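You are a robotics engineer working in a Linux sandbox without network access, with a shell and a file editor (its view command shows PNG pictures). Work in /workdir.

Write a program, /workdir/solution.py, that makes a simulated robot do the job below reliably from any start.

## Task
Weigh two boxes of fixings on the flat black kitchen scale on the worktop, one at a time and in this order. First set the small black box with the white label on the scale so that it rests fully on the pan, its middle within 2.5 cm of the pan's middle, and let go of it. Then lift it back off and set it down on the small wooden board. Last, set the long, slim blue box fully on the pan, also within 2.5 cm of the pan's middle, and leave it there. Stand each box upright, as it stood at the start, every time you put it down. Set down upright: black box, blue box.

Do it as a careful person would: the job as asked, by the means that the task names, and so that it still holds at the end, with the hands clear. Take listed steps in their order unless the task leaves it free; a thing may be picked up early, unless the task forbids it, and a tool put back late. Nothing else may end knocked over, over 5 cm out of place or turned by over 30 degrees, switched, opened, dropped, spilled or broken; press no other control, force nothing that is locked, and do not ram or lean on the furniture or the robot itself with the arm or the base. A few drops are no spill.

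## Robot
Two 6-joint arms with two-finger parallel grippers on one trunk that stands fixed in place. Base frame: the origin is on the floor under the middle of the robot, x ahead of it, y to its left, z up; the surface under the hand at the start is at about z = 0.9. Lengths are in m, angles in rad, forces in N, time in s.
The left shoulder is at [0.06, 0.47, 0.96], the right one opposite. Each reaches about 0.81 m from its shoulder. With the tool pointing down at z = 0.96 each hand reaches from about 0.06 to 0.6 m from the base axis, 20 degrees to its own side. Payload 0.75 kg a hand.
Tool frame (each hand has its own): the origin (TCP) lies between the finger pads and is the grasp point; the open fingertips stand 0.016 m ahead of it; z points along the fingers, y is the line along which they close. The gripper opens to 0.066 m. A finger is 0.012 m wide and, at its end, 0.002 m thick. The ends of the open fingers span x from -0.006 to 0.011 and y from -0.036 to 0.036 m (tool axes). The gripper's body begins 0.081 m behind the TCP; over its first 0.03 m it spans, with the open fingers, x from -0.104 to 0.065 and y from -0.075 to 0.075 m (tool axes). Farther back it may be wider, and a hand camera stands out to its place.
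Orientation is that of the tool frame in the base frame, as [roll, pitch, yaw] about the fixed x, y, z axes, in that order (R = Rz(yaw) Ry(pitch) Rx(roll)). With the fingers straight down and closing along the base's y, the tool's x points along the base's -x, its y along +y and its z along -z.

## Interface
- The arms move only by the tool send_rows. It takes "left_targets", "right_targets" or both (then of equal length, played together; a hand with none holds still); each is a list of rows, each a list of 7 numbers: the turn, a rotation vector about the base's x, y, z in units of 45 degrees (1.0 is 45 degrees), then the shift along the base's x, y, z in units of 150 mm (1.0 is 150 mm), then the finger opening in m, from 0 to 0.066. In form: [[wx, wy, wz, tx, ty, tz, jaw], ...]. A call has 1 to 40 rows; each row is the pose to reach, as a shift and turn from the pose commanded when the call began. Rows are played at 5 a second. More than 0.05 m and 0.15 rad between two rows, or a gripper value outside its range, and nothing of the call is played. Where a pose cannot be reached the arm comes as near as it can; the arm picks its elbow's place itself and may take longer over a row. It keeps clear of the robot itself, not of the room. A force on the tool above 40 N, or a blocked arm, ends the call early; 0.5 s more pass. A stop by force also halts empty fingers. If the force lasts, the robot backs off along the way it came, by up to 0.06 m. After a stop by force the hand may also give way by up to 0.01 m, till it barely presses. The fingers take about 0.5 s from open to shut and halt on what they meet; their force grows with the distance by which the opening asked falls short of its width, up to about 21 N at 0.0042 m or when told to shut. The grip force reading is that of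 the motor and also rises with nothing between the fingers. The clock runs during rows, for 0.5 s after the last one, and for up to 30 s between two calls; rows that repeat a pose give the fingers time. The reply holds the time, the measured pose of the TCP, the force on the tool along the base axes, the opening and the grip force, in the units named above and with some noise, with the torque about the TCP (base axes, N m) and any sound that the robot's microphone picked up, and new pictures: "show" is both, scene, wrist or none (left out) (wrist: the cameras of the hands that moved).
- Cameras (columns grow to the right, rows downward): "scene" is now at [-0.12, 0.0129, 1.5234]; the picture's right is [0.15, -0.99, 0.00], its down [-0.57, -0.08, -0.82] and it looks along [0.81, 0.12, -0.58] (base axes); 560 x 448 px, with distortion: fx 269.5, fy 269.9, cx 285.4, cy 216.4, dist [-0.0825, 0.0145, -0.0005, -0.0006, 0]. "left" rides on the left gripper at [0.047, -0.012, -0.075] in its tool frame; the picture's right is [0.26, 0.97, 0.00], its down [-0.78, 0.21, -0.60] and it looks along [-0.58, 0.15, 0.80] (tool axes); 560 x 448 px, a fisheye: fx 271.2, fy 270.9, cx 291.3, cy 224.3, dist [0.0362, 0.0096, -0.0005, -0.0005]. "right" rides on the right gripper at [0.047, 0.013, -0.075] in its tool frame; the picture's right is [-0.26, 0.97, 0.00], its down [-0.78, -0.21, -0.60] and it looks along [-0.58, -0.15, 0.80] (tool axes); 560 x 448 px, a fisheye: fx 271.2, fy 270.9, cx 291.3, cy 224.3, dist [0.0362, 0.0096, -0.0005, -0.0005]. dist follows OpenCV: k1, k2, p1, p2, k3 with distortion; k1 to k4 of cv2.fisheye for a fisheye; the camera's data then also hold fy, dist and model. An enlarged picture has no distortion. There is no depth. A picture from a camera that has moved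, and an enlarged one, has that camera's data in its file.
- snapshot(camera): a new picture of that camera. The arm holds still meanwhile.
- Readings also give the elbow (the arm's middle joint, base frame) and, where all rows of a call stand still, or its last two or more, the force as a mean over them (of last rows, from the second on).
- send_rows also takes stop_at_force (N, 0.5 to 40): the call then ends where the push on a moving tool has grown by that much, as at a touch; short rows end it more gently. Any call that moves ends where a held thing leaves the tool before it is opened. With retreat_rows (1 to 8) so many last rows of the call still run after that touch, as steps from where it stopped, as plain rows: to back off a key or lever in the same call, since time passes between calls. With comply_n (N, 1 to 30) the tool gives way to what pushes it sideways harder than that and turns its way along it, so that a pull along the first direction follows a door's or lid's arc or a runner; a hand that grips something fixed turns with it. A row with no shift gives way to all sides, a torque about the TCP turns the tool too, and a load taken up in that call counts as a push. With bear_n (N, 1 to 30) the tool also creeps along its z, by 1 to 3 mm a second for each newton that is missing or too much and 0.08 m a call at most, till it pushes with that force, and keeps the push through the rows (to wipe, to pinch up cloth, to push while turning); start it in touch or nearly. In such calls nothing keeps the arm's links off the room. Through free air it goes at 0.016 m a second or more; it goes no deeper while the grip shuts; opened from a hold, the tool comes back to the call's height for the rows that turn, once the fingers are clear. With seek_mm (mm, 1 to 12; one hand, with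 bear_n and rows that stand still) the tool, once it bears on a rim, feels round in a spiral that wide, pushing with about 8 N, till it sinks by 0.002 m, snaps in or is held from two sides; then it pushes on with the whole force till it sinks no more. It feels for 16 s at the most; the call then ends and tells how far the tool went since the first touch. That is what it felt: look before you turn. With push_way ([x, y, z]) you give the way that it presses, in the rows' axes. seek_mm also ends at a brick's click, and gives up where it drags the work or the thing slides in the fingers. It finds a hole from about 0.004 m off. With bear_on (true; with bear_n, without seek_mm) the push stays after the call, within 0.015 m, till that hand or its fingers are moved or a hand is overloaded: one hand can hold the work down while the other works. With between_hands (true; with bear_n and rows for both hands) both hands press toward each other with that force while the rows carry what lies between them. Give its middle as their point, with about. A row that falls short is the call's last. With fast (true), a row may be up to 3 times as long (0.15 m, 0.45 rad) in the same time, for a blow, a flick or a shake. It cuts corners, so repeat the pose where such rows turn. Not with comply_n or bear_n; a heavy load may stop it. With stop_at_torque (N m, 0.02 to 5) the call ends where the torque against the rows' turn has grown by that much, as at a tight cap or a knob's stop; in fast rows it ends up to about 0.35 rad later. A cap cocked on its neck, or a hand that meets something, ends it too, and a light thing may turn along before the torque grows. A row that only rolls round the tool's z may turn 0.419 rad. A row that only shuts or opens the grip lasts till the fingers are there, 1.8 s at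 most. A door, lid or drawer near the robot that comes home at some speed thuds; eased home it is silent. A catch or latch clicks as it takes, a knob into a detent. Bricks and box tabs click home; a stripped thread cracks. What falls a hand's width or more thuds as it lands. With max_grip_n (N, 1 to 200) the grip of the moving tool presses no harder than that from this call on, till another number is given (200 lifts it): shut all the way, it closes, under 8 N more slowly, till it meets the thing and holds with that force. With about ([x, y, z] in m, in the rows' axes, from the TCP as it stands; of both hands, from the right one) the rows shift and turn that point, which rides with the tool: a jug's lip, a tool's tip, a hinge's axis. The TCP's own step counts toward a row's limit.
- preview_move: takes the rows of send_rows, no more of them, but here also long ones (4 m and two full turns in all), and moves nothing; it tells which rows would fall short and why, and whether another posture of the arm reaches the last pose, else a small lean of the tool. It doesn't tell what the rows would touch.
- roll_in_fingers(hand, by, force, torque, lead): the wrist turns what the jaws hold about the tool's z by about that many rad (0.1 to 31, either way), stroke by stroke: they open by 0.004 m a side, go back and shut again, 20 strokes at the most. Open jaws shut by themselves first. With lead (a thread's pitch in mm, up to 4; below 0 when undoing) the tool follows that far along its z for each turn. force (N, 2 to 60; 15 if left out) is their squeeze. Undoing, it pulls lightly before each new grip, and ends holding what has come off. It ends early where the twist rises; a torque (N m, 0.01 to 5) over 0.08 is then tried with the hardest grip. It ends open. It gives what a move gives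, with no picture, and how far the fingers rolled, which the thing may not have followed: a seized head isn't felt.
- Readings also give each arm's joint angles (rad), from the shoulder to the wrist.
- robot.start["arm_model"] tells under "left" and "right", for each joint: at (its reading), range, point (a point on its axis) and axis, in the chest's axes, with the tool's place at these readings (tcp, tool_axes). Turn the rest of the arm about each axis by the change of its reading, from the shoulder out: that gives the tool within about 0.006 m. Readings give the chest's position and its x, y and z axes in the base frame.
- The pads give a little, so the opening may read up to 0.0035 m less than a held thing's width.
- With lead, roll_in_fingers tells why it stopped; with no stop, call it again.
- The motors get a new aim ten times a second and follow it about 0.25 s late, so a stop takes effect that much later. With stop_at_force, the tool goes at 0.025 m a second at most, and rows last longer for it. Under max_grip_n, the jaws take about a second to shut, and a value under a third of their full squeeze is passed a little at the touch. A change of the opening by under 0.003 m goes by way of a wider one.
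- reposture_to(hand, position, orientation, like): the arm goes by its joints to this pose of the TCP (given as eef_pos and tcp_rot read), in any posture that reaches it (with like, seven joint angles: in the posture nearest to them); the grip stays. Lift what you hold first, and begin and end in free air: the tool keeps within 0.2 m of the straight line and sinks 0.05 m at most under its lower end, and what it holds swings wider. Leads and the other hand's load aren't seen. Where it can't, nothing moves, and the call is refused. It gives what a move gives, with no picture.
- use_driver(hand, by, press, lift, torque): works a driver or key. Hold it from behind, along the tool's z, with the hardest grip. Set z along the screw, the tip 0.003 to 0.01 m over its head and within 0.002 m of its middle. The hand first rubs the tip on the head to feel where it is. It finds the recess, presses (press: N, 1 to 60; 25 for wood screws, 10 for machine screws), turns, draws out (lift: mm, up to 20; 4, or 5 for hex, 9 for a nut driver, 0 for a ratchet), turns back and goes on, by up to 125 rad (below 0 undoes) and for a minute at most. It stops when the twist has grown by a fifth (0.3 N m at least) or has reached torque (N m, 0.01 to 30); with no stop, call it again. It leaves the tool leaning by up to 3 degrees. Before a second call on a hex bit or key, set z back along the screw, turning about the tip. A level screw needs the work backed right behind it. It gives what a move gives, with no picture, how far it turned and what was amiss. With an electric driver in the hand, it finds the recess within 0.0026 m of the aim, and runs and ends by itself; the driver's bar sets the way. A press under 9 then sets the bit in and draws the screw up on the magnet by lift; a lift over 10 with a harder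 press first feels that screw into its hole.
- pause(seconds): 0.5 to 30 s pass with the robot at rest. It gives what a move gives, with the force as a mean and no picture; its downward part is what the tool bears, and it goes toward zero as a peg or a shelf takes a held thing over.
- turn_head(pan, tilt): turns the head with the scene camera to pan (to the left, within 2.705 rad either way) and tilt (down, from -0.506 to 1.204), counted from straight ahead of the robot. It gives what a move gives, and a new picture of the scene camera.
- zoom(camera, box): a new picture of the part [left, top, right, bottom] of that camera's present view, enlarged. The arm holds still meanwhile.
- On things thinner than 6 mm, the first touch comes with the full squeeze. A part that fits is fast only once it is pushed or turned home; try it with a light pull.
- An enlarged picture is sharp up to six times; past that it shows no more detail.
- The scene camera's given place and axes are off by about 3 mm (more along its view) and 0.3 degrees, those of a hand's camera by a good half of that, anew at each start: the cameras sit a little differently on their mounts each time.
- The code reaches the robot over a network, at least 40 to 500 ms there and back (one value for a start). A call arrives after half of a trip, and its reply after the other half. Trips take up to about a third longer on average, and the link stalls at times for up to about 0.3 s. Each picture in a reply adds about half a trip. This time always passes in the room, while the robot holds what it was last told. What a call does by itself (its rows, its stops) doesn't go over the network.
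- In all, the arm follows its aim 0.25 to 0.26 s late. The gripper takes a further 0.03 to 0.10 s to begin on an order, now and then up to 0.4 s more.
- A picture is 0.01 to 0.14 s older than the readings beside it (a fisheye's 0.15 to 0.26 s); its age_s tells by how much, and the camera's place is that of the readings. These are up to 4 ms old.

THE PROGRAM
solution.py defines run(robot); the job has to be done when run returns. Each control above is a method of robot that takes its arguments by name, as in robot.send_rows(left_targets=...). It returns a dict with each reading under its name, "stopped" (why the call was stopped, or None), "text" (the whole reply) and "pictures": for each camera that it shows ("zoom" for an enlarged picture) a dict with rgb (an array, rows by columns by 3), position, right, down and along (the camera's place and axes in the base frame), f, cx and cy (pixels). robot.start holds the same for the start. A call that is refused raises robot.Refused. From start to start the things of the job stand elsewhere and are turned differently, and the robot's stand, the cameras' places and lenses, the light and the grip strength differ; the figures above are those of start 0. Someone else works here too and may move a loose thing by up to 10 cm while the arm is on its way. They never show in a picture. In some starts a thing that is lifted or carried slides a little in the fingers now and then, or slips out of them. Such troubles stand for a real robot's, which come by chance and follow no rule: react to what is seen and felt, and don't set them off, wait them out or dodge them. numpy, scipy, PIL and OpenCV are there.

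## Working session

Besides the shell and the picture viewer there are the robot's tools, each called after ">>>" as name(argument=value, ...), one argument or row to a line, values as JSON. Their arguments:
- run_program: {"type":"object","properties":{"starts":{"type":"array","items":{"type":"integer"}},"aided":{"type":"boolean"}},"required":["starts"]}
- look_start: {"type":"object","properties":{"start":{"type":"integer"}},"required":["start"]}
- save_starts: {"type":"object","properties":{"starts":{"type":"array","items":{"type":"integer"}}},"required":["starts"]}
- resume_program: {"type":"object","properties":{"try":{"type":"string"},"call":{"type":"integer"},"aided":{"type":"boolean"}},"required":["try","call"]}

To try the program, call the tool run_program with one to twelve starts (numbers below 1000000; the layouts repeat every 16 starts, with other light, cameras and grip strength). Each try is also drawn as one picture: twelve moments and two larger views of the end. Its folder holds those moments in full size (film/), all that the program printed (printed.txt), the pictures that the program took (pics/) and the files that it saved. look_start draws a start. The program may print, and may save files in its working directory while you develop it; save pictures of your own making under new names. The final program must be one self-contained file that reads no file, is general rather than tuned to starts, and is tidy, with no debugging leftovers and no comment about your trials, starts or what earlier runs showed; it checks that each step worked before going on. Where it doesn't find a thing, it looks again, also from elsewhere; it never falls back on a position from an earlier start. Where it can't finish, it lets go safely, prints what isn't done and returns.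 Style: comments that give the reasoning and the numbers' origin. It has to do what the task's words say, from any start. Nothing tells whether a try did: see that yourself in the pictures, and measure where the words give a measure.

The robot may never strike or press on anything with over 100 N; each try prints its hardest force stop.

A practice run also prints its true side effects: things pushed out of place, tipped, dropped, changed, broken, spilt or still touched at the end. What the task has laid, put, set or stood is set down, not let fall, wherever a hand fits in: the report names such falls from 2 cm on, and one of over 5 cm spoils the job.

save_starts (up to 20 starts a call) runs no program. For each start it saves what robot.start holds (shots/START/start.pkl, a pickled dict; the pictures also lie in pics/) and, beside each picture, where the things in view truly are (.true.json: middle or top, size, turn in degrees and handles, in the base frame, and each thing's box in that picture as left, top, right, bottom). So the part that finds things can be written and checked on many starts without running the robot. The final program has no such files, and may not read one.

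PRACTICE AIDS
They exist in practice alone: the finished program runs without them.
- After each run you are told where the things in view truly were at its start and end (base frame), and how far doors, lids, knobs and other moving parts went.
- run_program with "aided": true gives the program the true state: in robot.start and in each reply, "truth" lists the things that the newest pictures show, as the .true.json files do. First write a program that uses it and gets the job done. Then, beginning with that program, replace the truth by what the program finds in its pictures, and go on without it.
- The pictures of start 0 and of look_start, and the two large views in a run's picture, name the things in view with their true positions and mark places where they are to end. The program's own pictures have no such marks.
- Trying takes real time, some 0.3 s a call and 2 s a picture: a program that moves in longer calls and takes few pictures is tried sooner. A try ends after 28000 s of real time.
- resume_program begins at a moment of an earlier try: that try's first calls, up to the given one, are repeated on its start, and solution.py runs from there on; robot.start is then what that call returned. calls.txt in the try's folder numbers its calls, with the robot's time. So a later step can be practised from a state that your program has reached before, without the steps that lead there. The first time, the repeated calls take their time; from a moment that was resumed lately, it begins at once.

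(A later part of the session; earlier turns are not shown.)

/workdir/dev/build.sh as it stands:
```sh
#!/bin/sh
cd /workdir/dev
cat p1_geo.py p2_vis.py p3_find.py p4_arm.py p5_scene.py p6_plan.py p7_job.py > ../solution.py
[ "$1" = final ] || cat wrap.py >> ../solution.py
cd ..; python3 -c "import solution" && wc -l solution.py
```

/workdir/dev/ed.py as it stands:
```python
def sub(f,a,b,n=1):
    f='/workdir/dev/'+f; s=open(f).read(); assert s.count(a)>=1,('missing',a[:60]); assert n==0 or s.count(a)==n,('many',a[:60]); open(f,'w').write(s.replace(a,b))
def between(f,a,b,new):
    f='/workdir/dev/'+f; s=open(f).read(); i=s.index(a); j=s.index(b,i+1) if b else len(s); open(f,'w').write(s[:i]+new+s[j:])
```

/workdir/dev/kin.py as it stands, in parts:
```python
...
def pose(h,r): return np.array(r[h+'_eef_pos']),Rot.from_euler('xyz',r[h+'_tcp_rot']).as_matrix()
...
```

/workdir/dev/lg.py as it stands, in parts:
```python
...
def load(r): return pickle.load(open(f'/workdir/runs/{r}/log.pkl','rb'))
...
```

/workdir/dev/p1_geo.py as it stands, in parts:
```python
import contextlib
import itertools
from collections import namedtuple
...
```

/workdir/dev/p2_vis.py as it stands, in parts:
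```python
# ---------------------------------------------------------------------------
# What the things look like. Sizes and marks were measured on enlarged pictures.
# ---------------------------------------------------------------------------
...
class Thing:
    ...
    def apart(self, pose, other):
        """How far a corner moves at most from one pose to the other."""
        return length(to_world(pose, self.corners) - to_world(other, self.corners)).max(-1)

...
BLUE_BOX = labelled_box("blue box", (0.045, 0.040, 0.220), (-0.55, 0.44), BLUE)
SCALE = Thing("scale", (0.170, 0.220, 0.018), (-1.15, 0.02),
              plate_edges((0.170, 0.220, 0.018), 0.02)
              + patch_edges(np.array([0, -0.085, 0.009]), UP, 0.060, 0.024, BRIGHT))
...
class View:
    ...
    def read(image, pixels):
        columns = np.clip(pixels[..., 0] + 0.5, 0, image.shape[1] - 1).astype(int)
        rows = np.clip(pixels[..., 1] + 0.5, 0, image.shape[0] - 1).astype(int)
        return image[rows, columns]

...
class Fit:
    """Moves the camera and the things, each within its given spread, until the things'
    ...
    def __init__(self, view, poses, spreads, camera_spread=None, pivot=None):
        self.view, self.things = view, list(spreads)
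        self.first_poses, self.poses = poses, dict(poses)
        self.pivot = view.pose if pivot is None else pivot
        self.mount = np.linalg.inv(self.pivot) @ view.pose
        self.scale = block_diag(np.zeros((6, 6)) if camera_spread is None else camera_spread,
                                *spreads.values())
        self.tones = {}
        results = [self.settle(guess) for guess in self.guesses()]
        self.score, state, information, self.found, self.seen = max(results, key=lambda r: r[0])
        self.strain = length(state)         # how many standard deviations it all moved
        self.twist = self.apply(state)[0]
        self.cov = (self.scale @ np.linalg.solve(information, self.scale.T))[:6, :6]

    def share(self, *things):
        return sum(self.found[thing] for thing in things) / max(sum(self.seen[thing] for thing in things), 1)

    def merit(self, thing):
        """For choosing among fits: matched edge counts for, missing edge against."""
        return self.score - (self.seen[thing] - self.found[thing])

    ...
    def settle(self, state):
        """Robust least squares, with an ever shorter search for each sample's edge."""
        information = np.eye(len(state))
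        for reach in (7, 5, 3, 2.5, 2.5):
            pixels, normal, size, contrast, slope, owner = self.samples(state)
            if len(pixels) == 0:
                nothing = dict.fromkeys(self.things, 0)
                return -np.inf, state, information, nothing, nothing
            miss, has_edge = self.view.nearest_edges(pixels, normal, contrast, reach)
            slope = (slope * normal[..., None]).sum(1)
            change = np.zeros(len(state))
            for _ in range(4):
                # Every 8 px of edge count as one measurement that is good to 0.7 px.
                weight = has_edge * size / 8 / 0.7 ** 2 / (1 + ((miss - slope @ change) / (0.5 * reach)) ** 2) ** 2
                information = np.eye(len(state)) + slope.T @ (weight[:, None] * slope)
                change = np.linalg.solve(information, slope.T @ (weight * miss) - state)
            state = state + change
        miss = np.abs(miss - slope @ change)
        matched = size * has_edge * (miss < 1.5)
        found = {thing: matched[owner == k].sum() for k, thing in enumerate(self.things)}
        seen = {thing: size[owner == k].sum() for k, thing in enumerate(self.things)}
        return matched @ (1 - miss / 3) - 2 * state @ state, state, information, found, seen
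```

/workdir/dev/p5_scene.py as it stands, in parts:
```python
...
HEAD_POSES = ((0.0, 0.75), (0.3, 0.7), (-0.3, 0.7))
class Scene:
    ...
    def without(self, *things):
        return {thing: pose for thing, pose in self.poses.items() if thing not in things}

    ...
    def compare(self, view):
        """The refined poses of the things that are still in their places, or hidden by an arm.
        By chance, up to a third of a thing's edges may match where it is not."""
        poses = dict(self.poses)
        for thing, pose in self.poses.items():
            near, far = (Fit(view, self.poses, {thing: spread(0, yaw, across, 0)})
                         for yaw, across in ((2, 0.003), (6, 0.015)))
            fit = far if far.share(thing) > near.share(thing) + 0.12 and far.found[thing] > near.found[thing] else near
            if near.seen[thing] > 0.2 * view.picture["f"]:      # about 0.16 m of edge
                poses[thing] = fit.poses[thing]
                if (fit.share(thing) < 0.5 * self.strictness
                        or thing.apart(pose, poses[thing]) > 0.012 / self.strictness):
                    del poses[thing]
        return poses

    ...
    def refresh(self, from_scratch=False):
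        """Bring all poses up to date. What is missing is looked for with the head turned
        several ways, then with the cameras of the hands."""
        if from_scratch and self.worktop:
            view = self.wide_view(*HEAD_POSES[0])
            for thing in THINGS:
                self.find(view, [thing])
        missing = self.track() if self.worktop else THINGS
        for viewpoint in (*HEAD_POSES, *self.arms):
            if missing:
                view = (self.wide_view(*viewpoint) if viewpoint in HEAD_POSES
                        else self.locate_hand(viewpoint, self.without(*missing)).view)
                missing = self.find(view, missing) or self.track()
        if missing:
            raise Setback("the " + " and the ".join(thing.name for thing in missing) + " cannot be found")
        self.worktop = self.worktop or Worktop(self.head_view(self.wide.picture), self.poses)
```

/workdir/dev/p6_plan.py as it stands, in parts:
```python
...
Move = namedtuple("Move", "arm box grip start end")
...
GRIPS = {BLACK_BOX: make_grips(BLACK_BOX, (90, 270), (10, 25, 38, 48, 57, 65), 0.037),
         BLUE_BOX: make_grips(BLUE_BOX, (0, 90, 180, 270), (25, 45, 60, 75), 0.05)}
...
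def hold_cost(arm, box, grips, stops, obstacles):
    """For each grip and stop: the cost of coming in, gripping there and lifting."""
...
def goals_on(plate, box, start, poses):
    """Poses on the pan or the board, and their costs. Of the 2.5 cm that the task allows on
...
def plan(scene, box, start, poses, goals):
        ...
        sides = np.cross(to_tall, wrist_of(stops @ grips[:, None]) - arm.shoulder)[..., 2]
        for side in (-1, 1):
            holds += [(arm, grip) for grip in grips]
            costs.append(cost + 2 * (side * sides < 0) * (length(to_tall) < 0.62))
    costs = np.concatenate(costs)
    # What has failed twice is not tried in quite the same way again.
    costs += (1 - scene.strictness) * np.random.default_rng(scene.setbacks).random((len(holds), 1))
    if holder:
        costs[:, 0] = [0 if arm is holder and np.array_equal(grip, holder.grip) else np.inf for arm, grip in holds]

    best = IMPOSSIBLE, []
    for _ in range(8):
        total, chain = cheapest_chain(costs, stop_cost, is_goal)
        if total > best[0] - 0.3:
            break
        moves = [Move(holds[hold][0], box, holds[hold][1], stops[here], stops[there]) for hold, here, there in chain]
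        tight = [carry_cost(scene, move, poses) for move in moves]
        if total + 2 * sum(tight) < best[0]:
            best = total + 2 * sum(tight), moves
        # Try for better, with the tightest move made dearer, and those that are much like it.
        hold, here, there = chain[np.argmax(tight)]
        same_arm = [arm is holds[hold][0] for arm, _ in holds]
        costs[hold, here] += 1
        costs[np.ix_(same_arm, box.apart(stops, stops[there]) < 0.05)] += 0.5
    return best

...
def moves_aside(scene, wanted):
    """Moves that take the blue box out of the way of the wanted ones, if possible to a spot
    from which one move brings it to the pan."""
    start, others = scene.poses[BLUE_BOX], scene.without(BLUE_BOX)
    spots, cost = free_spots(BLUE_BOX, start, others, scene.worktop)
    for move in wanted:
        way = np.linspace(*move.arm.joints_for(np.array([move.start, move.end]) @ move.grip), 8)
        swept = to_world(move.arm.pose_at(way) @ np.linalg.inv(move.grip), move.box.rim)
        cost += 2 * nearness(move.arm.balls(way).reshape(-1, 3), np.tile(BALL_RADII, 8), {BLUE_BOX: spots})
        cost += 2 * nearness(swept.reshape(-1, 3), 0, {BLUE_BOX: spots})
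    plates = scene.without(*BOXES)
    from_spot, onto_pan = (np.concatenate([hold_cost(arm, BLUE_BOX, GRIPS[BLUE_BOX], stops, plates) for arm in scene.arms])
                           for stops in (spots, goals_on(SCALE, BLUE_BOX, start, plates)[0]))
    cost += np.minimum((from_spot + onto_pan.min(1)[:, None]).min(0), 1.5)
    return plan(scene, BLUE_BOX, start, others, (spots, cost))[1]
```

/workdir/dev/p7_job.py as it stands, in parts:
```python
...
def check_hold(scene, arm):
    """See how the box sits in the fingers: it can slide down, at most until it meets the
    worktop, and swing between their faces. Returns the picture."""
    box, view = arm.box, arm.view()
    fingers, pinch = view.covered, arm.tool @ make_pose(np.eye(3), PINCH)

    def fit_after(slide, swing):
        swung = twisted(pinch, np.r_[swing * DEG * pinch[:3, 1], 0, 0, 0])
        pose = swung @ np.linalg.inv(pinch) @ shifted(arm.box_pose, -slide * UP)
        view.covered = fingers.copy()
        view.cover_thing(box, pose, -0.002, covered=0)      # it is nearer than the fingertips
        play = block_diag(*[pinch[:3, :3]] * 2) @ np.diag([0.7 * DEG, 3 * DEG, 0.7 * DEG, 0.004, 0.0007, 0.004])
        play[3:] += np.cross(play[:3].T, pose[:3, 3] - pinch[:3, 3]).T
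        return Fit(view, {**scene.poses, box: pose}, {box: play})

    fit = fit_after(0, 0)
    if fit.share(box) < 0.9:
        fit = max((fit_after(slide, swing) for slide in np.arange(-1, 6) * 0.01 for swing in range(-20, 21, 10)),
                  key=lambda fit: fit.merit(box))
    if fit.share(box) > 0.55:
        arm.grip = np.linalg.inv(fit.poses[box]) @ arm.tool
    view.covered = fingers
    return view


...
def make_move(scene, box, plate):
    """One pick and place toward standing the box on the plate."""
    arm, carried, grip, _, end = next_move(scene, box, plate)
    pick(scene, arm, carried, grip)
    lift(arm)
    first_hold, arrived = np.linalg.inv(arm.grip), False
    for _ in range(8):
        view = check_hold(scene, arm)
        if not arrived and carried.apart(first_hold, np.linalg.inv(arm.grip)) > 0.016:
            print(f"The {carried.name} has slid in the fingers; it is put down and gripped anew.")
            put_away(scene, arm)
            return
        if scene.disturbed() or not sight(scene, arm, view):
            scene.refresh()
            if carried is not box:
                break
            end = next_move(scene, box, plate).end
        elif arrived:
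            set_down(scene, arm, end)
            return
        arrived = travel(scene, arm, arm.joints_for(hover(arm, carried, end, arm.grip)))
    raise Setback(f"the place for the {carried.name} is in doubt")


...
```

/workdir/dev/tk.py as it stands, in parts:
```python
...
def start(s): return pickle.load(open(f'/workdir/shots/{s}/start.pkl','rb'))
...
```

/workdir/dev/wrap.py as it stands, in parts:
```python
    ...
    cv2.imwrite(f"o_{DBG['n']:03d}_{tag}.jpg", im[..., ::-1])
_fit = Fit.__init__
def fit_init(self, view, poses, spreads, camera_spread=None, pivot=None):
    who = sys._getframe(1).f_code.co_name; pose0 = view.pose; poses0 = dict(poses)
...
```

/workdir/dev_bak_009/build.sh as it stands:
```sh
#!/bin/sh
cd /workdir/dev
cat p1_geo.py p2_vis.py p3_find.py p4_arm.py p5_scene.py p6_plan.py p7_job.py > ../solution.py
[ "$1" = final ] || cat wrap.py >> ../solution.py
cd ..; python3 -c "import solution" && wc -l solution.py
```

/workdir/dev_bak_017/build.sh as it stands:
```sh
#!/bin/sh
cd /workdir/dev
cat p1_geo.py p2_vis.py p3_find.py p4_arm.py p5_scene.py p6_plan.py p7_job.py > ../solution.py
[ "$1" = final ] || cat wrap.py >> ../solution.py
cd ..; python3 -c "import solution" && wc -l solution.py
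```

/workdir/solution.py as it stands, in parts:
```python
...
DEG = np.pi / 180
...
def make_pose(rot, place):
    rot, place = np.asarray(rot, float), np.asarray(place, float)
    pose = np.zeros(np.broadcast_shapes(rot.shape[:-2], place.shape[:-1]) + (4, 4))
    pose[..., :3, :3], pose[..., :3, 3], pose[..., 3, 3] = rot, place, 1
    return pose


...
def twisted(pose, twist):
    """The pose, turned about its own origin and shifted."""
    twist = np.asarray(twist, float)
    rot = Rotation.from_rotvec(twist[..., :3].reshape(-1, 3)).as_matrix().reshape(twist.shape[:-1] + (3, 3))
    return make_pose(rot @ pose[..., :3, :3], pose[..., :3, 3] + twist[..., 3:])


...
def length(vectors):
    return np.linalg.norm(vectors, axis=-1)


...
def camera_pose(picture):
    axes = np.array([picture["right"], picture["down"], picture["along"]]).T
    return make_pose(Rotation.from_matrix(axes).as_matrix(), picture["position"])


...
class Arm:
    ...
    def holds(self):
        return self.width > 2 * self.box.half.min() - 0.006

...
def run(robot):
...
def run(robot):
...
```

```bash
cd /workdir/dev; ./build.sh final; cat > t31.py <<'EOF'
import pickle,sys,numpy as np,copy,time
sys.path.insert(0,'/workdir')
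import solution as S
from scipy.spatial.transform import Rotation as R
class Mock:
    class Refused(Exception): pass
    def __init__(s,blank):
        s.start=pickle.load(open('/workdir/shots/0/start.pkl','rb')); s.n=0; s.blank=blank
        s.pose={a:S.make_pose(R.from_euler('xyz',s.start[a+'_tcp_rot']).as_matrix(),s.start[a+'_eef_pos']) for a in('left','right')}
        s.mount={a:np.linalg.inv(s.pose[a])@S.camera_pose(s.start['pictures'][a]) for a in s.pose}; s.w=dict(left=.066,right=.066)
    def reply(s,**pics):
        s.n+=1; r=dict(stopped=None,pictures=pics)
        for a,p in s.pose.items(): r.update({a+'_tcp_rot':R.from_matrix(p[:3,:3]).as_euler('xyz'),a+'_eef_pos':p[:3,3],a+'_width':s.w[a],a+'_ft_force':[0,0,0]})
        return r
    def pic(s,c):
        p=copy.deepcopy(s.start['pictures'][c])
        if c in s.blank: p['rgb']=np.full_like(p['rgb'],120)
        if c in s.pose:
            m=s.pose[c]@s.mount[c]; p.update(position=m[:3,3],right=m[:3,0],down=m[:3,1],along=m[:3,2])
        return p
    def send_rows(s,**kw):
        (k,rows),=kw.items(); a=k.split('_')[0]; rows=np.array(rows); assert len(rows)<=40
        s.pose[a]=S.twisted(s.pose[a],rows[-1,:6]*np.repeat([np.pi/4,.15],3)); s.w[a]=rows[-1,6]; return s.reply()
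    def turn_head(s,**k): return s.reply(scene=s.pic('scene'))
    def zoom(s,**k): return s.reply(zoom=s.pic('scene'))
    def snapshot(s,camera): return s.reply(**{camera:s.pic(camera)})
for blank in (('scene','left','right'),('left','right')):
    m=Mock(blank); t=time.time(); S.run(m); print(blank,m.n,'calls',m.w,round(time.time()-t))
EOF
timeout 550 python3 t31.py
```

```text
1515 solution.pyTraceback (most recent call last):
  File "/workdir/dev/t31.py", line 28, in <module>
    m=Mock(blank); t=time.time(); S.run(m); print(blank,m.n,'calls',m.w,round(time.time()-t))
                                  ~~~~~^^^
  File "/workdir/solution.py", line 1498, in run
    scene.refresh(from_scratch=scene.setbacks > 0)
    ~~~~~~~~~~~~~^^^^^^^^^^^^^^^^^^^^^^^^^^^^^^^^^
  File "/workdir/solution.py", line 960, in refresh
    else self.locate_hand(viewpoint, self.without(*missing)).view)
         ~~~~~~~~~~~~~~~~^^^^^^^^^^^^^^^^^^^^^^^^^^^^^^^^^^^
  File "/workdir/solution.py", line 873, in locate_hand
    return arm.locate(view, poses, dict.fromkeys(poses, spread(0, 1, 0.002, 0)))
           ~~~~~~~~~~^^^^^^^^^^^^^^^^^^^^^^^^^^^^^^^^^^^^^^^^^^^^^^^^^^^^^^^^^^^
  File "/workdir/solution.py", line 816, in locate
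    fit = Fit(view, poses, spreads, np.linalg.cholesky(unknown), self.tool)
  File "/workdir/solution.py", line 383, in __init__
    results = [self.settle(guess) for guess in self.guesses()]
                                               ~~~~~~~~~~~~^^
  File "/workdir/solution.py", line 424, in guesses
    pixels, normal, size, contrast, slope, _ = self.samples(zero)
    ^^^^^^^^^^^^^^^^^^^^^^^^^^^^^^^^^^^^^^^^
ValueError: not enough values to unpack (expected 6, got 0)
```

```bash
cd /workdir/dev; python3 - <<'EOF'
from ed import *
sub('p5_scene.py','''        several ways, then with the cameras of the hands."""''','''        several ways, then with the hands' cameras, which take their bearings from the rest."""''')
sub('p5_scene.py','''            if missing:
                view = (self.wide_view''','''            if missing and (viewpoint in HEAD_POSES or self.without(*missing)):
                view = (self.wide_view''')
sub('p1_geo.py','import contextlib\n','''"""Weigh two boxes: the black one on the scale and then onto the board, the blue one on the scale.

The four things are found by fitting models of their edges to the head camera's pictures. The
same fit on a hand camera's pictures tells where that hand truly is, which its readings do not.
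The job then goes in rounds: clear the hands, look, check which steps hold, and make one
pick and place toward the first that does not. A thing that has been moved, a missed grip or
a lost box only ends the round early.
"""

import contextlib
''')
sub('p2_vis.py','# What the things look like. Sizes and marks were measured on enlarged pictures.','''# What the things look like. The outer sizes are their known dimensions; colours, labels
# and other marks were measured on enlarged pictures.''')
EOF
./build.sh final; timeout 560 python3 t31.py; cd ..; python3 -m pyflakes solution.py 2>&1 | head -3; awk 'length>112{print FILENAME":"FNR": "length}' solution.py; python3 - <<'EOF'
import ast,re
src=open('/workdir/solution.py').read(); t=ast.parse(src)
names={n.name for n in ast.walk(t) if isinstance(n,(ast.FunctionDef,ast.ClassDef))}|{n.id for n in ast.walk(t) if isinstance(n,ast.Name) and isinstance(n.ctx,ast.Store)}|{n.attr for n in ast.walk(t) if isinstance(n,ast.Attribute) and isinstance(n.ctx,ast.Store)}
used={n.id for n in ast.walk(t) if isinstance(n,ast.Name) and isinstance(n.ctx,ast.Load)}|{n.attr for n in ast.walk(t) if isinstance(n,ast.Attribute) and isinstance(n.ctx,ast.Load)}
print('unused',names-used)
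for f in ast.walk(t):
    if isinstance(f,ast.FunctionDef):
        st={n.id for n in ast.walk(f) if isinstance(n,ast.Name) and isinstance(n.ctx,ast.Store)}|{a.arg for a in f.args.args}
        ld={n.id for n in ast.walk(f) if isinstance(n,ast.Name) and isinstance(n.ctx,ast.Load)}
        if st-ld-{'_','self'}: print(f.name,st-ld-{'_','self'})
EOF
```

```text
1525 solution.py
Starting afresh: the blue box and the scale and the board and the black box cannot be found.
Starting afresh: the blue box and the scale and the board and the black box cannot be found.
Starting afresh: the blue box and the scale and the board and the black box cannot be found.
Starting afresh: the blue box and the scale and the board and the black box cannot be found.
Starting afresh: the blue box and the scale and the board and the black box cannot be found.
Starting afresh: the blue box and the scale and the board and the black box cannot be found.
Starting afresh: the blue box and the scale and the board and the black box cannot be found.
Not done: the black box is not set on the scale.
Not done: the black box is not set on the board.
Not done: the blue box is not set on the scale.
('scene', 'left', 'right') 25 calls {'left': np.float64(0.066), 'right': np.float64(0.066)} 40
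Starting afresh: the right hand does not see the things where they were.
Starting afresh: the right hand does not see the things where they were.
Starting afresh: the right hand does not see the things where they were.
Starting afresh: the right hand does not see the things where they were.
Starting afresh: the right hand does not see the things where they were.
Starting afresh: the right hand does not see the things where they were.
Starting afresh: the right hand does not see the things where they were.
Not done: the black box is not set on the scale.
Not done: the black box is not set on the board.
Not done: the blue box is not set on the scale.
('left', 'right') 25 calls {'left': np.float64(0.066), 'right': np.float64(0.066)} 186
python3.13: No module named pyflakes
solution.py:465: 115
solution.py:924: 119
solution.py:1063: 115
solution.py:1145: 115
solution.py:1152: 117
solution.py:1254: 123
solution.py:1366: 113
unused {'strain', '__init__', 'run', '_'}
```

```bash
cd /workdir/dev; python3 - <<'EOF'
from ed import *
sub('p2_vis.py','''        self.strain = length(state)         # how many standard deviations it all moved
''','')
sub('wrap.py','_fit = Fit.__init__\n','''_apply = Fit.apply
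def fit_apply(self, state): self.strain = length(state); return _apply(self, state)
Fit.apply = fit_apply
_fit = Fit.__init__
''')
sub('p2_vis.py','''                weight = has_edge * size / 8 / 0.7 ** 2 / (1 + ((miss - slope @ change) / (0.5 * reach)) ** 2) ** 2
''','''                outlying = (miss - slope @ change) / (0.5 * reach)
                weight = has_edge * size / 8 / 0.7 ** 2 / (1 + outlying ** 2) ** 2
''')
sub('p5_scene.py','''            fit = far if far.share(thing) > near.share(thing) + 0.12 and far.found[thing] > near.found[thing] else near
''','''            moved = far.share(thing) > near.share(thing) + 0.12 and far.found[thing] > near.found[thing]
            fit = far if moved else near
''')
sub('p6_plan.py','''        costs[:, 0] = [0 if arm is holder and np.array_equal(grip, holder.grip) else np.inf for arm, grip in holds]
''','''        costs[:, 0] = [0 if arm is holder and np.array_equal(grip, holder.grip) else np.inf
                       for arm, grip in holds]
''')
sub('p6_plan.py','''        moves = [Move(holds[hold][0], box, holds[hold][1], stops[here], stops[there]) for hold, here, there in chain]
''','''        moves = [Move(holds[hold][0], box, holds[hold][1], stops[here], stops[there])
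                 for hold, here, there in chain]
''')
sub('p6_plan.py','''    from_spot, onto_pan = (np.concatenate([hold_cost(arm, BLUE_BOX, GRIPS[BLUE_BOX], stops, plates) for arm in scene.arms])
                           for stops in (spots, goals_on(SCALE, BLUE_BOX, start, plates)[0]))
''','''    from_spot, onto_pan = (
        np.concatenate([hold_cost(arm, BLUE_BOX, GRIPS[BLUE_BOX], stops, plates) for arm in scene.arms])
        for stops in (spots, goals_on(SCALE, BLUE_BOX, start, plates)[0]))
''')
sub('p7_job.py','''        play = block_diag(*[pinch[:3, :3]] * 2) @ np.diag([0.7 * DEG, 3 * DEG, 0.7 * DEG, 0.004, 0.0007, 0.004])
''','''        play = np.diag([0.7 * DEG, 3 * DEG, 0.7 * DEG, 0.004, 0.0007, 0.004])      # in tool axes
        play = block_diag(pinch[:3, :3], pinch[:3, :3]) @ play
''')
sub('p7_job.py','''        fit = max((fit_after(slide, swing) for slide in np.arange(-1, 6) * 0.01 for swing in range(-20, 21, 10)),
                  key=lambda fit: fit.merit(box))
''','''        fits = [fit_after(slide, swing) for slide in np.arange(-1, 6) * 0.01 for swing in range(-20, 21, 10)]
        fit = max(fits, key=lambda fit: fit.merit(box))
''')
sub('p7_job.py','''        if not arrived and carried.apart(''','''        # A slide of 16 mm takes up two thirds of a carried box's clearance over the rims.
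        if not arrived and carried.apart(''')
EOF
./build.sh final; tail -c 400 ../solution.py; grep -n -i -E "truth|debug|start [0-9]|trial|pickle|open\(" ../solution.py; cp ../solution.py /workdir/dev/final_v1.py; ls ../runs/018_start108 | grep -v '^o_'; ls ../runs/018_start108/pics | head -5; head -12 ../runs/018_start108/calls.txt
```

```text
1531 solution.py
        for arm in scene.arms:
                if not (arm.box or arm.depth):
                    arm.forget_error()  # it may have been learnt from a thing that had been moved
    if not to_do:
        print("Done: the black box was weighed and stands on the board, the blue box on the scale.")
    for box, plate in to_do:
        print(f"Not done: the {box.name} is not set on the {plate.name}.")
1190:    cubic curve whose two inner control points are improved by random trial. A carried box
calls.txt
film
film.png
log.pkl
pics
printed.txt
solution.py
trace.txt
000_left.json
000_left.png
000_right.json
000_right.png
000_scene.json
1 2.1 s send_rows
2 7.3 s send_rows
3 9.3 s send_rows
4 14.1 s send_rows
5 15.2 s turn_head
6 30.9 s zoom
7 33.0 s snapshot
8 38.8 s send_rows
9 38.9 s zoom
10 39.6 s snapshot
11 42.0 s send_rows
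12 42.1 s zoom
```

>>> run_program(
  starts=[1008,1009,1010,1011,1012,1013,1014,1015,1016,1017,1018,1019],
)

```text
start 1008: the program ran to its end; ended at 363 s after 203 calls; force stops 1, the hardest at 40 N; side effects: none; picture: runs/019_start1008/film.png
truly, at the start (base frame, m): brad box middle [0.358, 0.021, 0.942], turned -90.0 degrees; kitchen scale pan top [0.498, -0.23, 0.918], turned -90.0 degrees; veneered panel middle [0.615, -0.01, 0.909], turned -10.0 degrees; shim box middle [0.403, 0.157, 1.01], turned 154.0 degrees; kitchen scale tare button middle [0.394, -0.285, 0.919], slid to -0.0 (shut 0.0, open 0.002); kitchen scale middle [0.48, -0.23, 0.909], turned -90.0 degrees; dishwasher start button middle [0.293, -0.258, 0.78], slid to -0.0 (shut 0.0, open 0.004)
truly, at the end (base frame, m): brad box middle [0.616, -0.009, 0.96], turned -71.0 degrees; kitchen scale pan top [0.498, -0.23, 0.918], turned -90.0 degrees; veneered panel middle [0.615, -0.01, 0.909], turned -10.0 degrees; shim box middle [0.499, -0.23, 1.028], turned 155.0 degrees; kitchen scale tare button middle [0.394, -0.285, 0.919], slid to -0.0 (shut 0.0, open 0.002); kitchen scale middle [0.48, -0.23, 0.909], turned -90.0 degrees; screw clamp middle [0.599, 0.238, 1.471], turned -90.0 degrees; screw clamp middle [0.599, 0.592, 1.476], turned -90.0 degrees; dishwasher start button middle [0.293, -0.258, 0.78], slid to -0.0 (shut 0.0, open 0.004); work glove middle [0.643, -0.299, 1.463]; clamp pad middle [0.628, 0.238, 1.455], slid to 0.0001 (shut -0.012, open 0.008); clamp arm middle [0.591, 0.238, 1.499], slid to 0.0 (shut -0.031, open 0.055)
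truly, parts that move: kitchen scale tare button slides from 0 (shut) to 2 (open) mm: -0 at the start, -0 to -0 on the way, -0 at the end; dishwasher start button slides from 0 (shut) to 4 (open) mm: -0 at the start, -0 to -0 on the way, -0 at the end; clamp pad slides from -12 (shut) to 8 (open) mm: 0.1 at the start, 0.1 to 0.1 on the way, 0.1 at the end; clamp arm slides from -31 (shut) to 55 (open) mm: 0 at the start, 0 to 0 on the way, 0 at the end
The black box has slid in the fingers; it is put down and gripped anew.
The blue box has slid in the fingers; it is put down and gripped anew.
Done: the black box was weighed and stands on the board, the blue box on the scale.

start 1009: the program ran to its end; ended at 331 s after 178 calls; force stops 0; side effects: none; picture: runs/019_start1009/film.png
truly, at the start (base frame, m): brad box middle [0.346, 0.084, 0.942], turned -90.0 degrees; kitchen scale pan top [0.491, -0.08, 0.918], turned -90.0 degrees; veneered panel middle [0.587, 0.219, 0.909], turned -179.0 degrees; shim box middle [0.369, 0.22, 1.01], turned 115.0 degrees; kitchen scale tare button middle [0.387, -0.135, 0.919], slid to -0.0 (shut 0.0, open 0.002); kitchen scale middle [0.473, -0.08, 0.909], turned -90.0 degrees
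truly, at the end (base frame, m): brad box middle [0.589, 0.22, 0.96], turned -90.0 degrees; kitchen scale pan top [0.491, -0.08, 0.918], turned -90.0 degrees; veneered panel middle [0.587, 0.219, 0.909], turned -179.0 degrees; shim box middle [0.493, -0.081, 1.028], turned 55.0 degrees; screw clamp middle [0.599, 0.388, 1.471], turned -90.0 degrees; kitchen scale tare button middle [0.387, -0.135, 0.919], slid to -0.0 (shut 0.0, open 0.002); clamp pad middle [0.628, 0.388, 1.455], slid to 0.0001 (shut -0.012, open 0.008); clamp arm middle [0.591, 0.388, 1.499], slid to 0.0 (shut -0.031, open 0.055); kitchen scale middle [0.473, -0.08, 0.909], turned -90.0 degrees
truly, parts that move: kitchen scale tare button slides from 0 (shut) to 2 (open) mm: -0 at the start, -0 to -0 on the way, -0 at the end; clamp pad slides from -12 (shut) to 8 (open) mm: 0.1 at the start, 0.1 to 0.1 on the way, 0.1 at the end; clamp arm slides from -31 (shut) to 55 (open) mm: 0 at the start, 0 to 0 on the way, 0 at the end; dishwasher start button slides from 0 (shut) to 4 (open) mm: -0 at the start, -0 to -0 on the way, -0 at the end; clamp handle turns from -2160 (shut) to 1440 (open) degrees: 21.6 at the start, 21.6 to 21.6 on the way, 21.6 at the end
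Done: the black box was weighed and stands on the board, the blue box on the scale.

start 1010: the program ran to its end; ended at 362 s after 164 calls; force stops 0; side effects: none; picture: runs/019_start1010/film.png
truly, at the start (base frame, m): brad box middle [0.406, 0.009, 0.942], turned -90.0 degrees; kitchen scale pan top [0.498, -0.127, 0.918], turned -90.0 degrees; veneered panel middle [0.603, 0.141, 0.909], turned 42.0 degrees; shim box middle [0.383, 0.24, 1.01], turned -134.0 degrees; kitchen scale tare button middle [0.394, -0.182, 0.919], slid to -0.0 (shut 0.0, open 0.002); kitchen scale middle [0.48, -0.127, 0.909], turned -90.0 degrees; dishwasher start button middle [0.343, -0.208, 0.78], slid to -0.0 (shut 0.0, open 0.004); screw clamp middle [0.649, 0.288, 1.471], turned -90.0 degrees
truly, at the end (base frame, m): brad box middle [0.605, 0.143, 0.96], turned -73.0 degrees; kitchen scale pan top [0.498, -0.127, 0.918], turned -90.0 degrees; veneered panel middle [0.604, 0.141, 0.909], turned 42.0 degrees; shim box middle [0.498, -0.131, 1.028], turned -134.0 degrees; kitchen scale tare button middle [0.394, -0.182, 0.919], slid to -0.0 (shut 0.0, open 0.002); kitchen scale middle [0.48, -0.127, 0.909], turned -90.0 degrees; screw clamp middle [0.649, 0.288, 1.471], turned -90.0 degrees; dishwasher start button middle [0.343, -0.208, 0.78], slid to -0.0 (shut 0.0, open 0.004)
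truly, parts that move: kitchen scale tare button slides from 0 (shut) to 2 (open) mm: -0 at the start, -0 to -0 on the way, -0 at the end; dishwasher start button slides from 0 (shut) to 4 (open) mm: -0 at the start, -0 to -0 on the way, -0 at the end; clamp pad slides from -12 (shut) to 8 (open) mm: 0.1 at the start, 0.1 to 0.1 on the way, 0.1 at the end; clamp arm slides from -31 (shut) to 55 (open) mm: 0 at the start, 0 to 0 on the way, 0 at the end; clamp handle turns from -2160 (shut) to 1440 (open) degrees: 21.6 at the start, 21.6 to 21.6 on the way, 21.6 at the end
Starting afresh: the black box slipped out of the fingers.
Done: the black box was weighed and stands on the board, the blue box on the scale.

start 1011: the program ran to its end; ended at 435 s after 250 calls; force stops 0; side effects: none; picture: runs/019_start1011/film.png
truly, at the start (base frame, m): brad box middle [0.427, 0.024, 0.942], turned -90.0 degrees; kitchen scale pan top [0.498, -0.14, 0.918], turned -90.0 degrees; veneered panel middle [0.704, 0.141, 0.909], turned 152.0 degrees; shim box middle [0.358, 0.117, 1.01], turned 50.0 degrees; kitchen scale tare button middle [0.394, -0.195, 0.919], slid to -0.0 (shut 0.0, open 0.002); kitchen scale middle [0.48, -0.14, 0.909], turned -90.0 degrees; dishwasher start button middle [0.343, -0.058, 0.78], slid to -0.0 (shut 0.0, open 0.004)
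truly, at the end (base frame, m): brad box middle [0.693, 0.149, 0.96], turned -90.0 degrees; kitchen scale pan top [0.498, -0.14, 0.918], turned -90.0 degrees; veneered panel middle [0.704, 0.141, 0.909], turned 152.0 degrees; shim box middle [0.499, -0.139, 1.028], turned 50.0 degrees; kitchen scale tare button middle [0.394, -0.195, 0.919], slid to -0.0 (shut 0.0, open 0.002); screw clamp middle [0.649, 0.438, 1.471], turned -90.0 degrees; kitchen scale middle [0.48, -0.14, 0.909], turned -90.0 degrees
truly, parts that move: kitchen scale tare button slides from 0 (shut) to 2 (open) mm: -0 at the start, -0 to -0 on the way, -0 at the end; dishwasher start button slides from 0 (shut) to 4 (open) mm: -0 at the start, -0 to -0 on the way, -0 at the end; clamp pad slides from -12 (shut) to 8 (open) mm: 0.1 at the start, 0.1 to 0.1 on the way, 0.1 at the end; clamp arm slides from -31 (shut) to 55 (open) mm: 0 at the start, 0 to 0 on the way, 0 at the end
Done: the black box was weighed and stands on the board, the blue box on the scale.

start 1012: the program ran to its end; ended at 325 s after 207 calls; force stops 0; side effects: none; picture: runs/019_start1012/film.png
truly, at the start (base frame, m): brad box middle [0.347, -0.162, 0.942], turned -90.0 degrees; kitchen scale pan top [0.448, -0.307, 0.918], turned -90.0 degrees; veneered panel middle [0.635, -0.186, 0.909], turned -101.0 degrees; shim box middle [0.365, -0.054, 1.01], turned -92.0 degrees; kitchen scale tare button middle [0.344, -0.362, 0.919], slid to -0.0 (shut 0.0, open 0.002); kitchen scale middle [0.43, -0.307, 0.909], turned -90.0 degrees; dishwasher start button middle [0.293, -0.258, 0.78], slid to -0.0 (shut 0.0, open 0.004); work glove middle [0.643, -0.299, 1.463]
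truly, at the end (base frame, m): brad box middle [0.637, -0.185, 0.96], turned -91.0 degrees; kitchen scale pan top [0.448, -0.307, 0.918], turned -90.0 degrees; veneered panel middle [0.635, -0.186, 0.909], turned -101.0 degrees; shim box middle [0.446, -0.308, 1.028], turned -94.0 degrees; kitchen scale tare button middle [0.344, -0.362, 0.919], slid to -0.0 (shut 0.0, open 0.002); kitchen scale middle [0.43, -0.307, 0.909], turned -90.0 degrees; screw clamp middle [0.599, 0.238, 1.471], turned -90.0 degrees; screw clamp middle [0.599, 0.592, 1.476], turned -90.0 degrees; dishwasher start button middle [0.293, -0.258, 0.78], slid to -0.0 (shut 0.0, open 0.004); work glove middle [0.643, -0.299, 1.463]; clamp pad middle [0.628, 0.238, 1.455], slid to 0.0001 (shut -0.012, open 0.008); clamp arm middle [0.591, 0.238, 1.499], slid to 0.0 (shut -0.031, open 0.055)
truly, parts that move: kitchen scale tare button slides from 0 (shut) to 2 (open) mm: -0 at the start, -0 to -0 on the way, -0 at the end; dishwasher start button slides from 0 (shut) to 4 (open) mm: -0 at the start, -0 to -0 on the way, -0 at the end; clamp pad slides from -12 (shut) to 8 (open) mm: 0.1 at the start, 0.1 to 0.1 on the way, 0.1 at the end; clamp arm slides from -31 (shut) to 55 (open) mm: 0 at the start, 0 to 0 on the way, 0 at the end
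The blue box has slid in the fingers; it is put down and gripped anew.
Done: the black box was weighed and stands on the board, the blue box on the scale.

start 1013: the program ran to its end; ended at 360 s after 188 calls; force stops 0; side effects: none; picture: runs/019_start1013/film.png
truly, at the start (base frame, m): brad box middle [0.4, 0.072, 0.942], turned -90.0 degrees; kitchen scale pan top [0.489, -0.08, 0.918], turned -90.0 degrees; veneered panel middle [0.704, 0.128, 0.909], turned -80.0 degrees; shim box middle [0.374, 0.18, 1.01], turned 28.0 degrees; kitchen scale tare button middle [0.385, -0.135, 0.919], slid to -0.0 (shut 0.0, open 0.002); kitchen scale middle [0.471, -0.08, 0.909], turned -90.0 degrees; dishwasher start button middle [0.293, -0.108, 0.78], slid to -0.0 (shut 0.0, open 0.004)
truly, at the end (base frame, m): brad box middle [0.708, 0.127, 0.96], turned -130.0 degrees; kitchen scale pan top [0.489, -0.08, 0.918], turned -90.0 degrees; veneered panel middle [0.704, 0.128, 0.909], turned -80.0 degrees; shim box middle [0.485, -0.083, 1.028], turned -31.0 degrees; screw clamp middle [0.599, 0.388, 1.471], turned -90.0 degrees; kitchen scale tare button middle [0.385, -0.135, 0.919], slid to -0.0 (shut 0.0, open 0.002); clamp arm middle [0.591, 0.388, 1.499], slid to 0.0 (shut -0.031, open 0.055)
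truly, parts that move: kitchen scale tare button slides from 0 (shut) to 2 (open) mm: -0 at the start, -0 to -0 on the way, -0 at the end; dishwasher start button slides from 0 (shut) to 4 (open) mm: -0 at the start, -0 to -0 on the way, -0 at the end; clamp arm slides from -31 (shut) to 55 (open) mm: 0 at the start, 0 to 0 on the way, 0 at the end; clamp handle turns from -2160 (shut) to 1440 (open) degrees: 21.6 at the start, 21.6 to 21.6 on the way, 21.6 at the end
Starting afresh: the left hand does not see the things where they were.
Done: the black box was weighed and stands on the board, the blue box on the scale.

start 1014: the program ran to its end; ended at 452 s after 244 calls; force stops 0; side effects: none; picture: runs/019_start1014/film.png
truly, at the start (base frame, m): brad box middle [0.482, 0.033, 0.942], turned -90.0 degrees; kitchen scale pan top [0.548, -0.133, 0.918], turned -90.0 degrees; veneered panel middle [0.641, 0.187, 0.909], turned 72.0 degrees; shim box middle [0.47, 0.167, 1.01], turned 174.0 degrees; kitchen scale tare button middle [0.444, -0.188, 0.919], slid to -0.0 (shut 0.0, open 0.002); kitchen scale middle [0.53, -0.133, 0.909], turned -90.0 degrees; dishwasher start button middle [0.393, -0.258, 0.78], slid to -0.0 (shut 0.0, open 0.004)
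truly, at the end (base frame, m): brad box middle [0.642, 0.189, 0.96], turned -89.0 degrees; kitchen scale pan top [0.548, -0.133, 0.918], turned -90.0 degrees; veneered panel middle [0.641, 0.187, 0.909], turned 72.0 degrees; shim box middle [0.548, -0.134, 1.028], turned 137.0 degrees; kitchen scale tare button middle [0.444, -0.188, 0.919], slid to -0.0 (shut 0.0, open 0.002); kitchen scale middle [0.53, -0.133, 0.909], turned -90.0 degrees
truly, parts that move: kitchen scale tare button slides from 0 (shut) to 2 (open) mm: -0 at the start, -0 to -0 on the way, -0 at the end; dishwasher start button slides from 0 (shut) to 4 (open) mm: -0 at the start, -0 to -0 on the way, -0 at the end; clamp pad slides from -12 (shut) to 8 (open) mm: 0.1 at the start, 0.1 to 0.1 on the way, 0.1 at the end; clamp arm slides from -31 (shut) to 55 (open) mm: 0 at the start, 0 to 0 on the way, 0 at the end; clamp handle turns from -2160 (shut) to 1440 (open) degrees: 21.6 at the start, 21.6 to 21.6 on the way, 21.6 at the end
Done: the black box was weighed and stands on the board, the blue box on the scale.

start 1015: the program ran to its end; ended at 259 s after 144 calls; force stops 0; side effects: none; picture: runs/019_start1015/film.png
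truly, at the start (base frame, m): brad box middle [0.304, 0.013, 0.942], turned -90.0 degrees; kitchen scale pan top [0.448, -0.172, 0.918], turned -90.0 degrees; veneered panel middle [0.544, 0.089, 0.909], turned 8.0 degrees; shim box middle [0.342, 0.211, 1.01], turned 135.0 degrees; kitchen scale tare button middle [0.344, -0.227, 0.919], slid to -0.0 (shut 0.0, open 0.002); kitchen scale middle [0.43, -0.172, 0.909], turned -90.0 degrees
truly, at the end (base frame, m): brad box middle [0.545, 0.091, 0.96], turned -29.0 degrees; kitchen scale pan top [0.448, -0.172, 0.918], turned -90.0 degrees; veneered panel middle [0.544, 0.089, 0.909], turned 8.0 degrees; shim box middle [0.447, -0.174, 1.028], turned 155.0 degrees; kitchen scale tare button middle [0.344, -0.227, 0.919], slid to -0.0 (shut 0.0, open 0.002); screw clamp middle [0.599, 0.388, 1.471], turned -90.0 degrees; kitchen scale middle [0.43, -0.172, 0.909], turned -90.0 degrees; clamp pad middle [0.629, 0.388, 1.455], slid to 0.0001 (shut -0.012, open 0.008); clamp arm middle [0.591, 0.388, 1.499], slid to 0.0 (shut -0.031, open 0.055)
truly, parts that move: kitchen scale tare button slides from 0 (shut) to 2 (open) mm: -0 at the start, -0 to -0 on the way, -0 at the end; clamp pad slides from -12 (shut) to 8 (open) mm: 0.1 at the start, 0.1 to 0.1 on the way, 0.1 at the end; clamp arm slides from -31 (shut) to 55 (open) mm: 0 at the start, 0 to 0 on the way, 0 at the end; dishwasher start button slides from 0 (shut) to 4 (open) mm: -0 at the start, -0 to -0 on the way, -0 at the end
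Done: the black box was weighed and stands on the board, the blue box on the scale.

start 1016: the program ran to its end; ended at 362 s after 208 calls; force stops 0; side effects: none; picture: runs/019_start1016/film.png
truly, at the start (base frame, m): brad box middle [0.409, 0.031, 0.942], turned -90.0 degrees; kitchen scale pan top [0.448, -0.13, 0.918], turned -90.0 degrees; veneered panel middle [0.668, 0.079, 0.909], turned 121.0 degrees; shim box middle [0.406, 0.232, 1.01], turned -140.0 degrees; kitchen scale tare button middle [0.344, -0.185, 0.919], slid to -0.0 (shut 0.0, open 0.002); kitchen scale middle [0.43, -0.13, 0.909], turned -90.0 degrees; dishwasher start button middle [0.343, -0.158, 0.78], slid to -0.0 (shut 0.0, open 0.004)
truly, at the end (base frame, m): brad box middle [0.671, 0.078, 0.96], turned -109.0 degrees; kitchen scale pan top [0.448, -0.13, 0.918], turned -90.0 degrees; veneered panel middle [0.668, 0.079, 0.909], turned 121.0 degrees; shim box middle [0.448, -0.131, 1.028], turned 140.0 degrees; kitchen scale tare button middle [0.344, -0.185, 0.919], slid to -0.0 (shut 0.0, open 0.002); kitchen scale middle [0.43, -0.13, 0.909], turned -90.0 degrees; screw clamp middle [0.649, 0.338, 1.471], turned -90.0 degrees
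truly, parts that move: kitchen scale tare button slides from 0 (shut) to 2 (open) mm: -0 at the start, -0 to -0 on the way, -0 at the end; dishwasher start button slides from 0 (shut) to 4 (open) mm: -0 at the start, -0 to -0 on the way, -0 at the end; clamp pad slides from -12 (shut) to 8 (open) mm: 0.1 at the start, 0.1 to 0.1 on the way, 0.1 at the end; clamp arm slides from -31 (shut) to 55 (open) mm: 0 at the start, 0 to 0 on the way, 0 at the end; clamp handle turns from -2160 (shut) to 1440 (open) degrees: 21.6 at the start, 21.6 to 21.6 on the way, 21.6 at the end
Done: the black box was weighed and stands on the board, the blue box on the scale.

start 1017: the program ran to its end; ended at 331 s after 174 calls; force stops 0; side effects: none; picture: runs/019_start1017/film.png
truly, at the start (base frame, m): brad box middle [0.336, -0.015, 0.942], turned -90.0 degrees; kitchen scale pan top [0.448, -0.246, 0.918], turned -90.0 degrees; veneered panel middle [0.614, 0.018, 0.909], turned -127.0 degrees; shim box middle [0.381, 0.165, 1.01], turned -81.0 degrees; kitchen scale tare button middle [0.344, -0.301, 0.919], slid to -0.0 (shut 0.0, open 0.002); kitchen scale middle [0.43, -0.246, 0.909], turned -90.0 degrees
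truly, at the end (base frame, m): brad box middle [0.615, 0.02, 0.96], turned -30.0 degrees; kitchen scale pan top [0.448, -0.246, 0.918], turned -90.0 degrees; veneered panel middle [0.614, 0.018, 0.909], turned -127.0 degrees; shim box middle [0.449, -0.245, 1.028], turned -81.0 degrees; kitchen scale tare button middle [0.344, -0.301, 0.919], slid to -0.0 (shut 0.0, open 0.002); kitchen scale middle [0.43, -0.246, 0.909], turned -90.0 degrees; screw clamp middle [0.599, 0.388, 1.471], turned -90.0 degrees; clamp pad middle [0.628, 0.388, 1.455], slid to 0.0001 (shut -0.012, open 0.008); clamp arm middle [0.591, 0.388, 1.499], slid to 0.0 (shut -0.031, open 0.055)
truly, parts that move: kitchen scale tare button slides from 0 (shut) to 2 (open) mm: -0 at the start, -0 to -0 on the way, -0 at the end; clamp pad slides from -12 (shut) to 8 (open) mm: 0.1 at the start, 0.1 to 0.1 on the way, 0.1 at the end; clamp arm slides from -31 (shut) to 55 (open) mm: 0 at the start, 0 to 0 on the way, 0 at the end; dishwasher start button slides from 0 (shut) to 4 (open) mm: -0 at the start, -0 to -0 on the way, -0 at the end
Done: the black box was weighed and stands on the board, the blue box on the scale.

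start 1018: the program ran to its end; ended at 452 s after 237 calls; force stops 0; side effects: none; picture: runs/019_start1018/film.png
truly, at the start (base frame, m): brad box middle [0.375, -0.006, 0.942], turned -90.0 degrees; kitchen scale pan top [0.448, -0.145, 0.918], turned -90.0 degrees; veneered panel middle [0.53, 0.177, 0.909], turned 162.0 degrees; shim box middle [0.365, 0.212, 1.01], turned 121.0 degrees; kitchen scale tare button middle [0.344, -0.2, 0.919], slid to -0.0 (shut 0.0, open 0.002); kitchen scale middle [0.43, -0.145, 0.909], turned -90.0 degrees; dishwasher start button middle [0.293, -0.208, 0.78], slid to -0.0 (shut 0.0, open 0.004)
truly, at the end (base frame, m): brad box middle [0.53, 0.176, 0.96], turned -12.0 degrees; kitchen scale pan top [0.448, -0.145, 0.918], turned -90.0 degrees; veneered panel middle [0.53, 0.177, 0.909], turned 162.0 degrees; shim box middle [0.448, -0.148, 1.028], turned 20.0 degrees; kitchen scale tare button middle [0.344, -0.2, 0.919], slid to -0.0 (shut 0.0, open 0.002); screw clamp middle [0.599, 0.288, 1.471], turned -90.0 degrees; kitchen scale middle [0.43, -0.145, 0.909], turned -90.0 degrees; clamp arm middle [0.591, 0.288, 1.499], slid to 0.0 (shut -0.031, open 0.055); screw clamp middle [0.599, 0.642, 1.476], turned -90.0 degrees
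truly, parts that move: kitchen scale tare button slides from 0 (shut) to 2 (open) mm: -0 at the start, -0 to -0 on the way, -0 at the end; dishwasher start button slides from 0 (shut) to 4 (open) mm: -0 at the start, -0 to -0 on the way, -0 at the end; clamp arm slides from -31 (shut) to 55 (open) mm: 0 at the start, 0 to 0 on the way, 0 at the end
Starting afresh: something has been moved.
Done: the black box was weighed and stands on the board, the blue box on the scale.

start 1019: the program ran to its end; ended at 295 s after 168 calls; force stops 0; side effects: none; picture: runs/019_start1019/film.png
truly, at the start (base frame, m): brad box middle [0.374, 0.077, 0.942], turned -90.0 degrees; kitchen scale pan top [0.448, -0.071, 0.918], turned -90.0 degrees; veneered panel middle [0.658, 0.235, 0.909], turned -77.0 degrees; shim box middle [0.379, 0.181, 1.01], turned 9.0 degrees; kitchen scale tare button middle [0.344, -0.126, 0.919], slid to -0.0 (shut 0.0, open 0.002); kitchen scale middle [0.43, -0.071, 0.909], turned -90.0 degrees; dishwasher start button middle [0.293, -0.208, 0.78], slid to -0.0 (shut 0.0, open 0.004); screw clamp middle [0.599, 0.288, 1.471], turned -90.0 degrees
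truly, at the end (base frame, m): brad box middle [0.66, 0.236, 0.96], turned -90.0 degrees; kitchen scale pan top [0.448, -0.071, 0.918], turned -90.0 degrees; veneered panel middle [0.658, 0.235, 0.909], turned -77.0 degrees; shim box middle [0.45, -0.072, 1.028], turned 9.0 degrees; screw clamp middle [0.599, 0.288, 1.471], turned -90.0 degrees; kitchen scale tare button middle [0.344, -0.126, 0.919], slid to -0.0 (shut 0.0, open 0.002); clamp arm middle [0.591, 0.288, 1.499], slid to 0.0 (shut -0.031, open 0.055); kitchen scale middle [0.43, -0.071, 0.909], turned -90.0 degrees
truly, parts that move: kitchen scale tare button slides from 0 (shut) to 2 (open) mm: -0 at the start, -0 to -0 on the way, -0 at the end; dishwasher start button slides from 0 (shut) to 4 (open) mm: -0 at the start, -0 to -0 on the way, -0 at the end; clamp arm slides from -31 (shut) to 55 (open) mm: 0 at the start, 0 to 0 on the way, 0 at the end
Done: the black box was weighed and stands on the board, the blue box on the scale.
```

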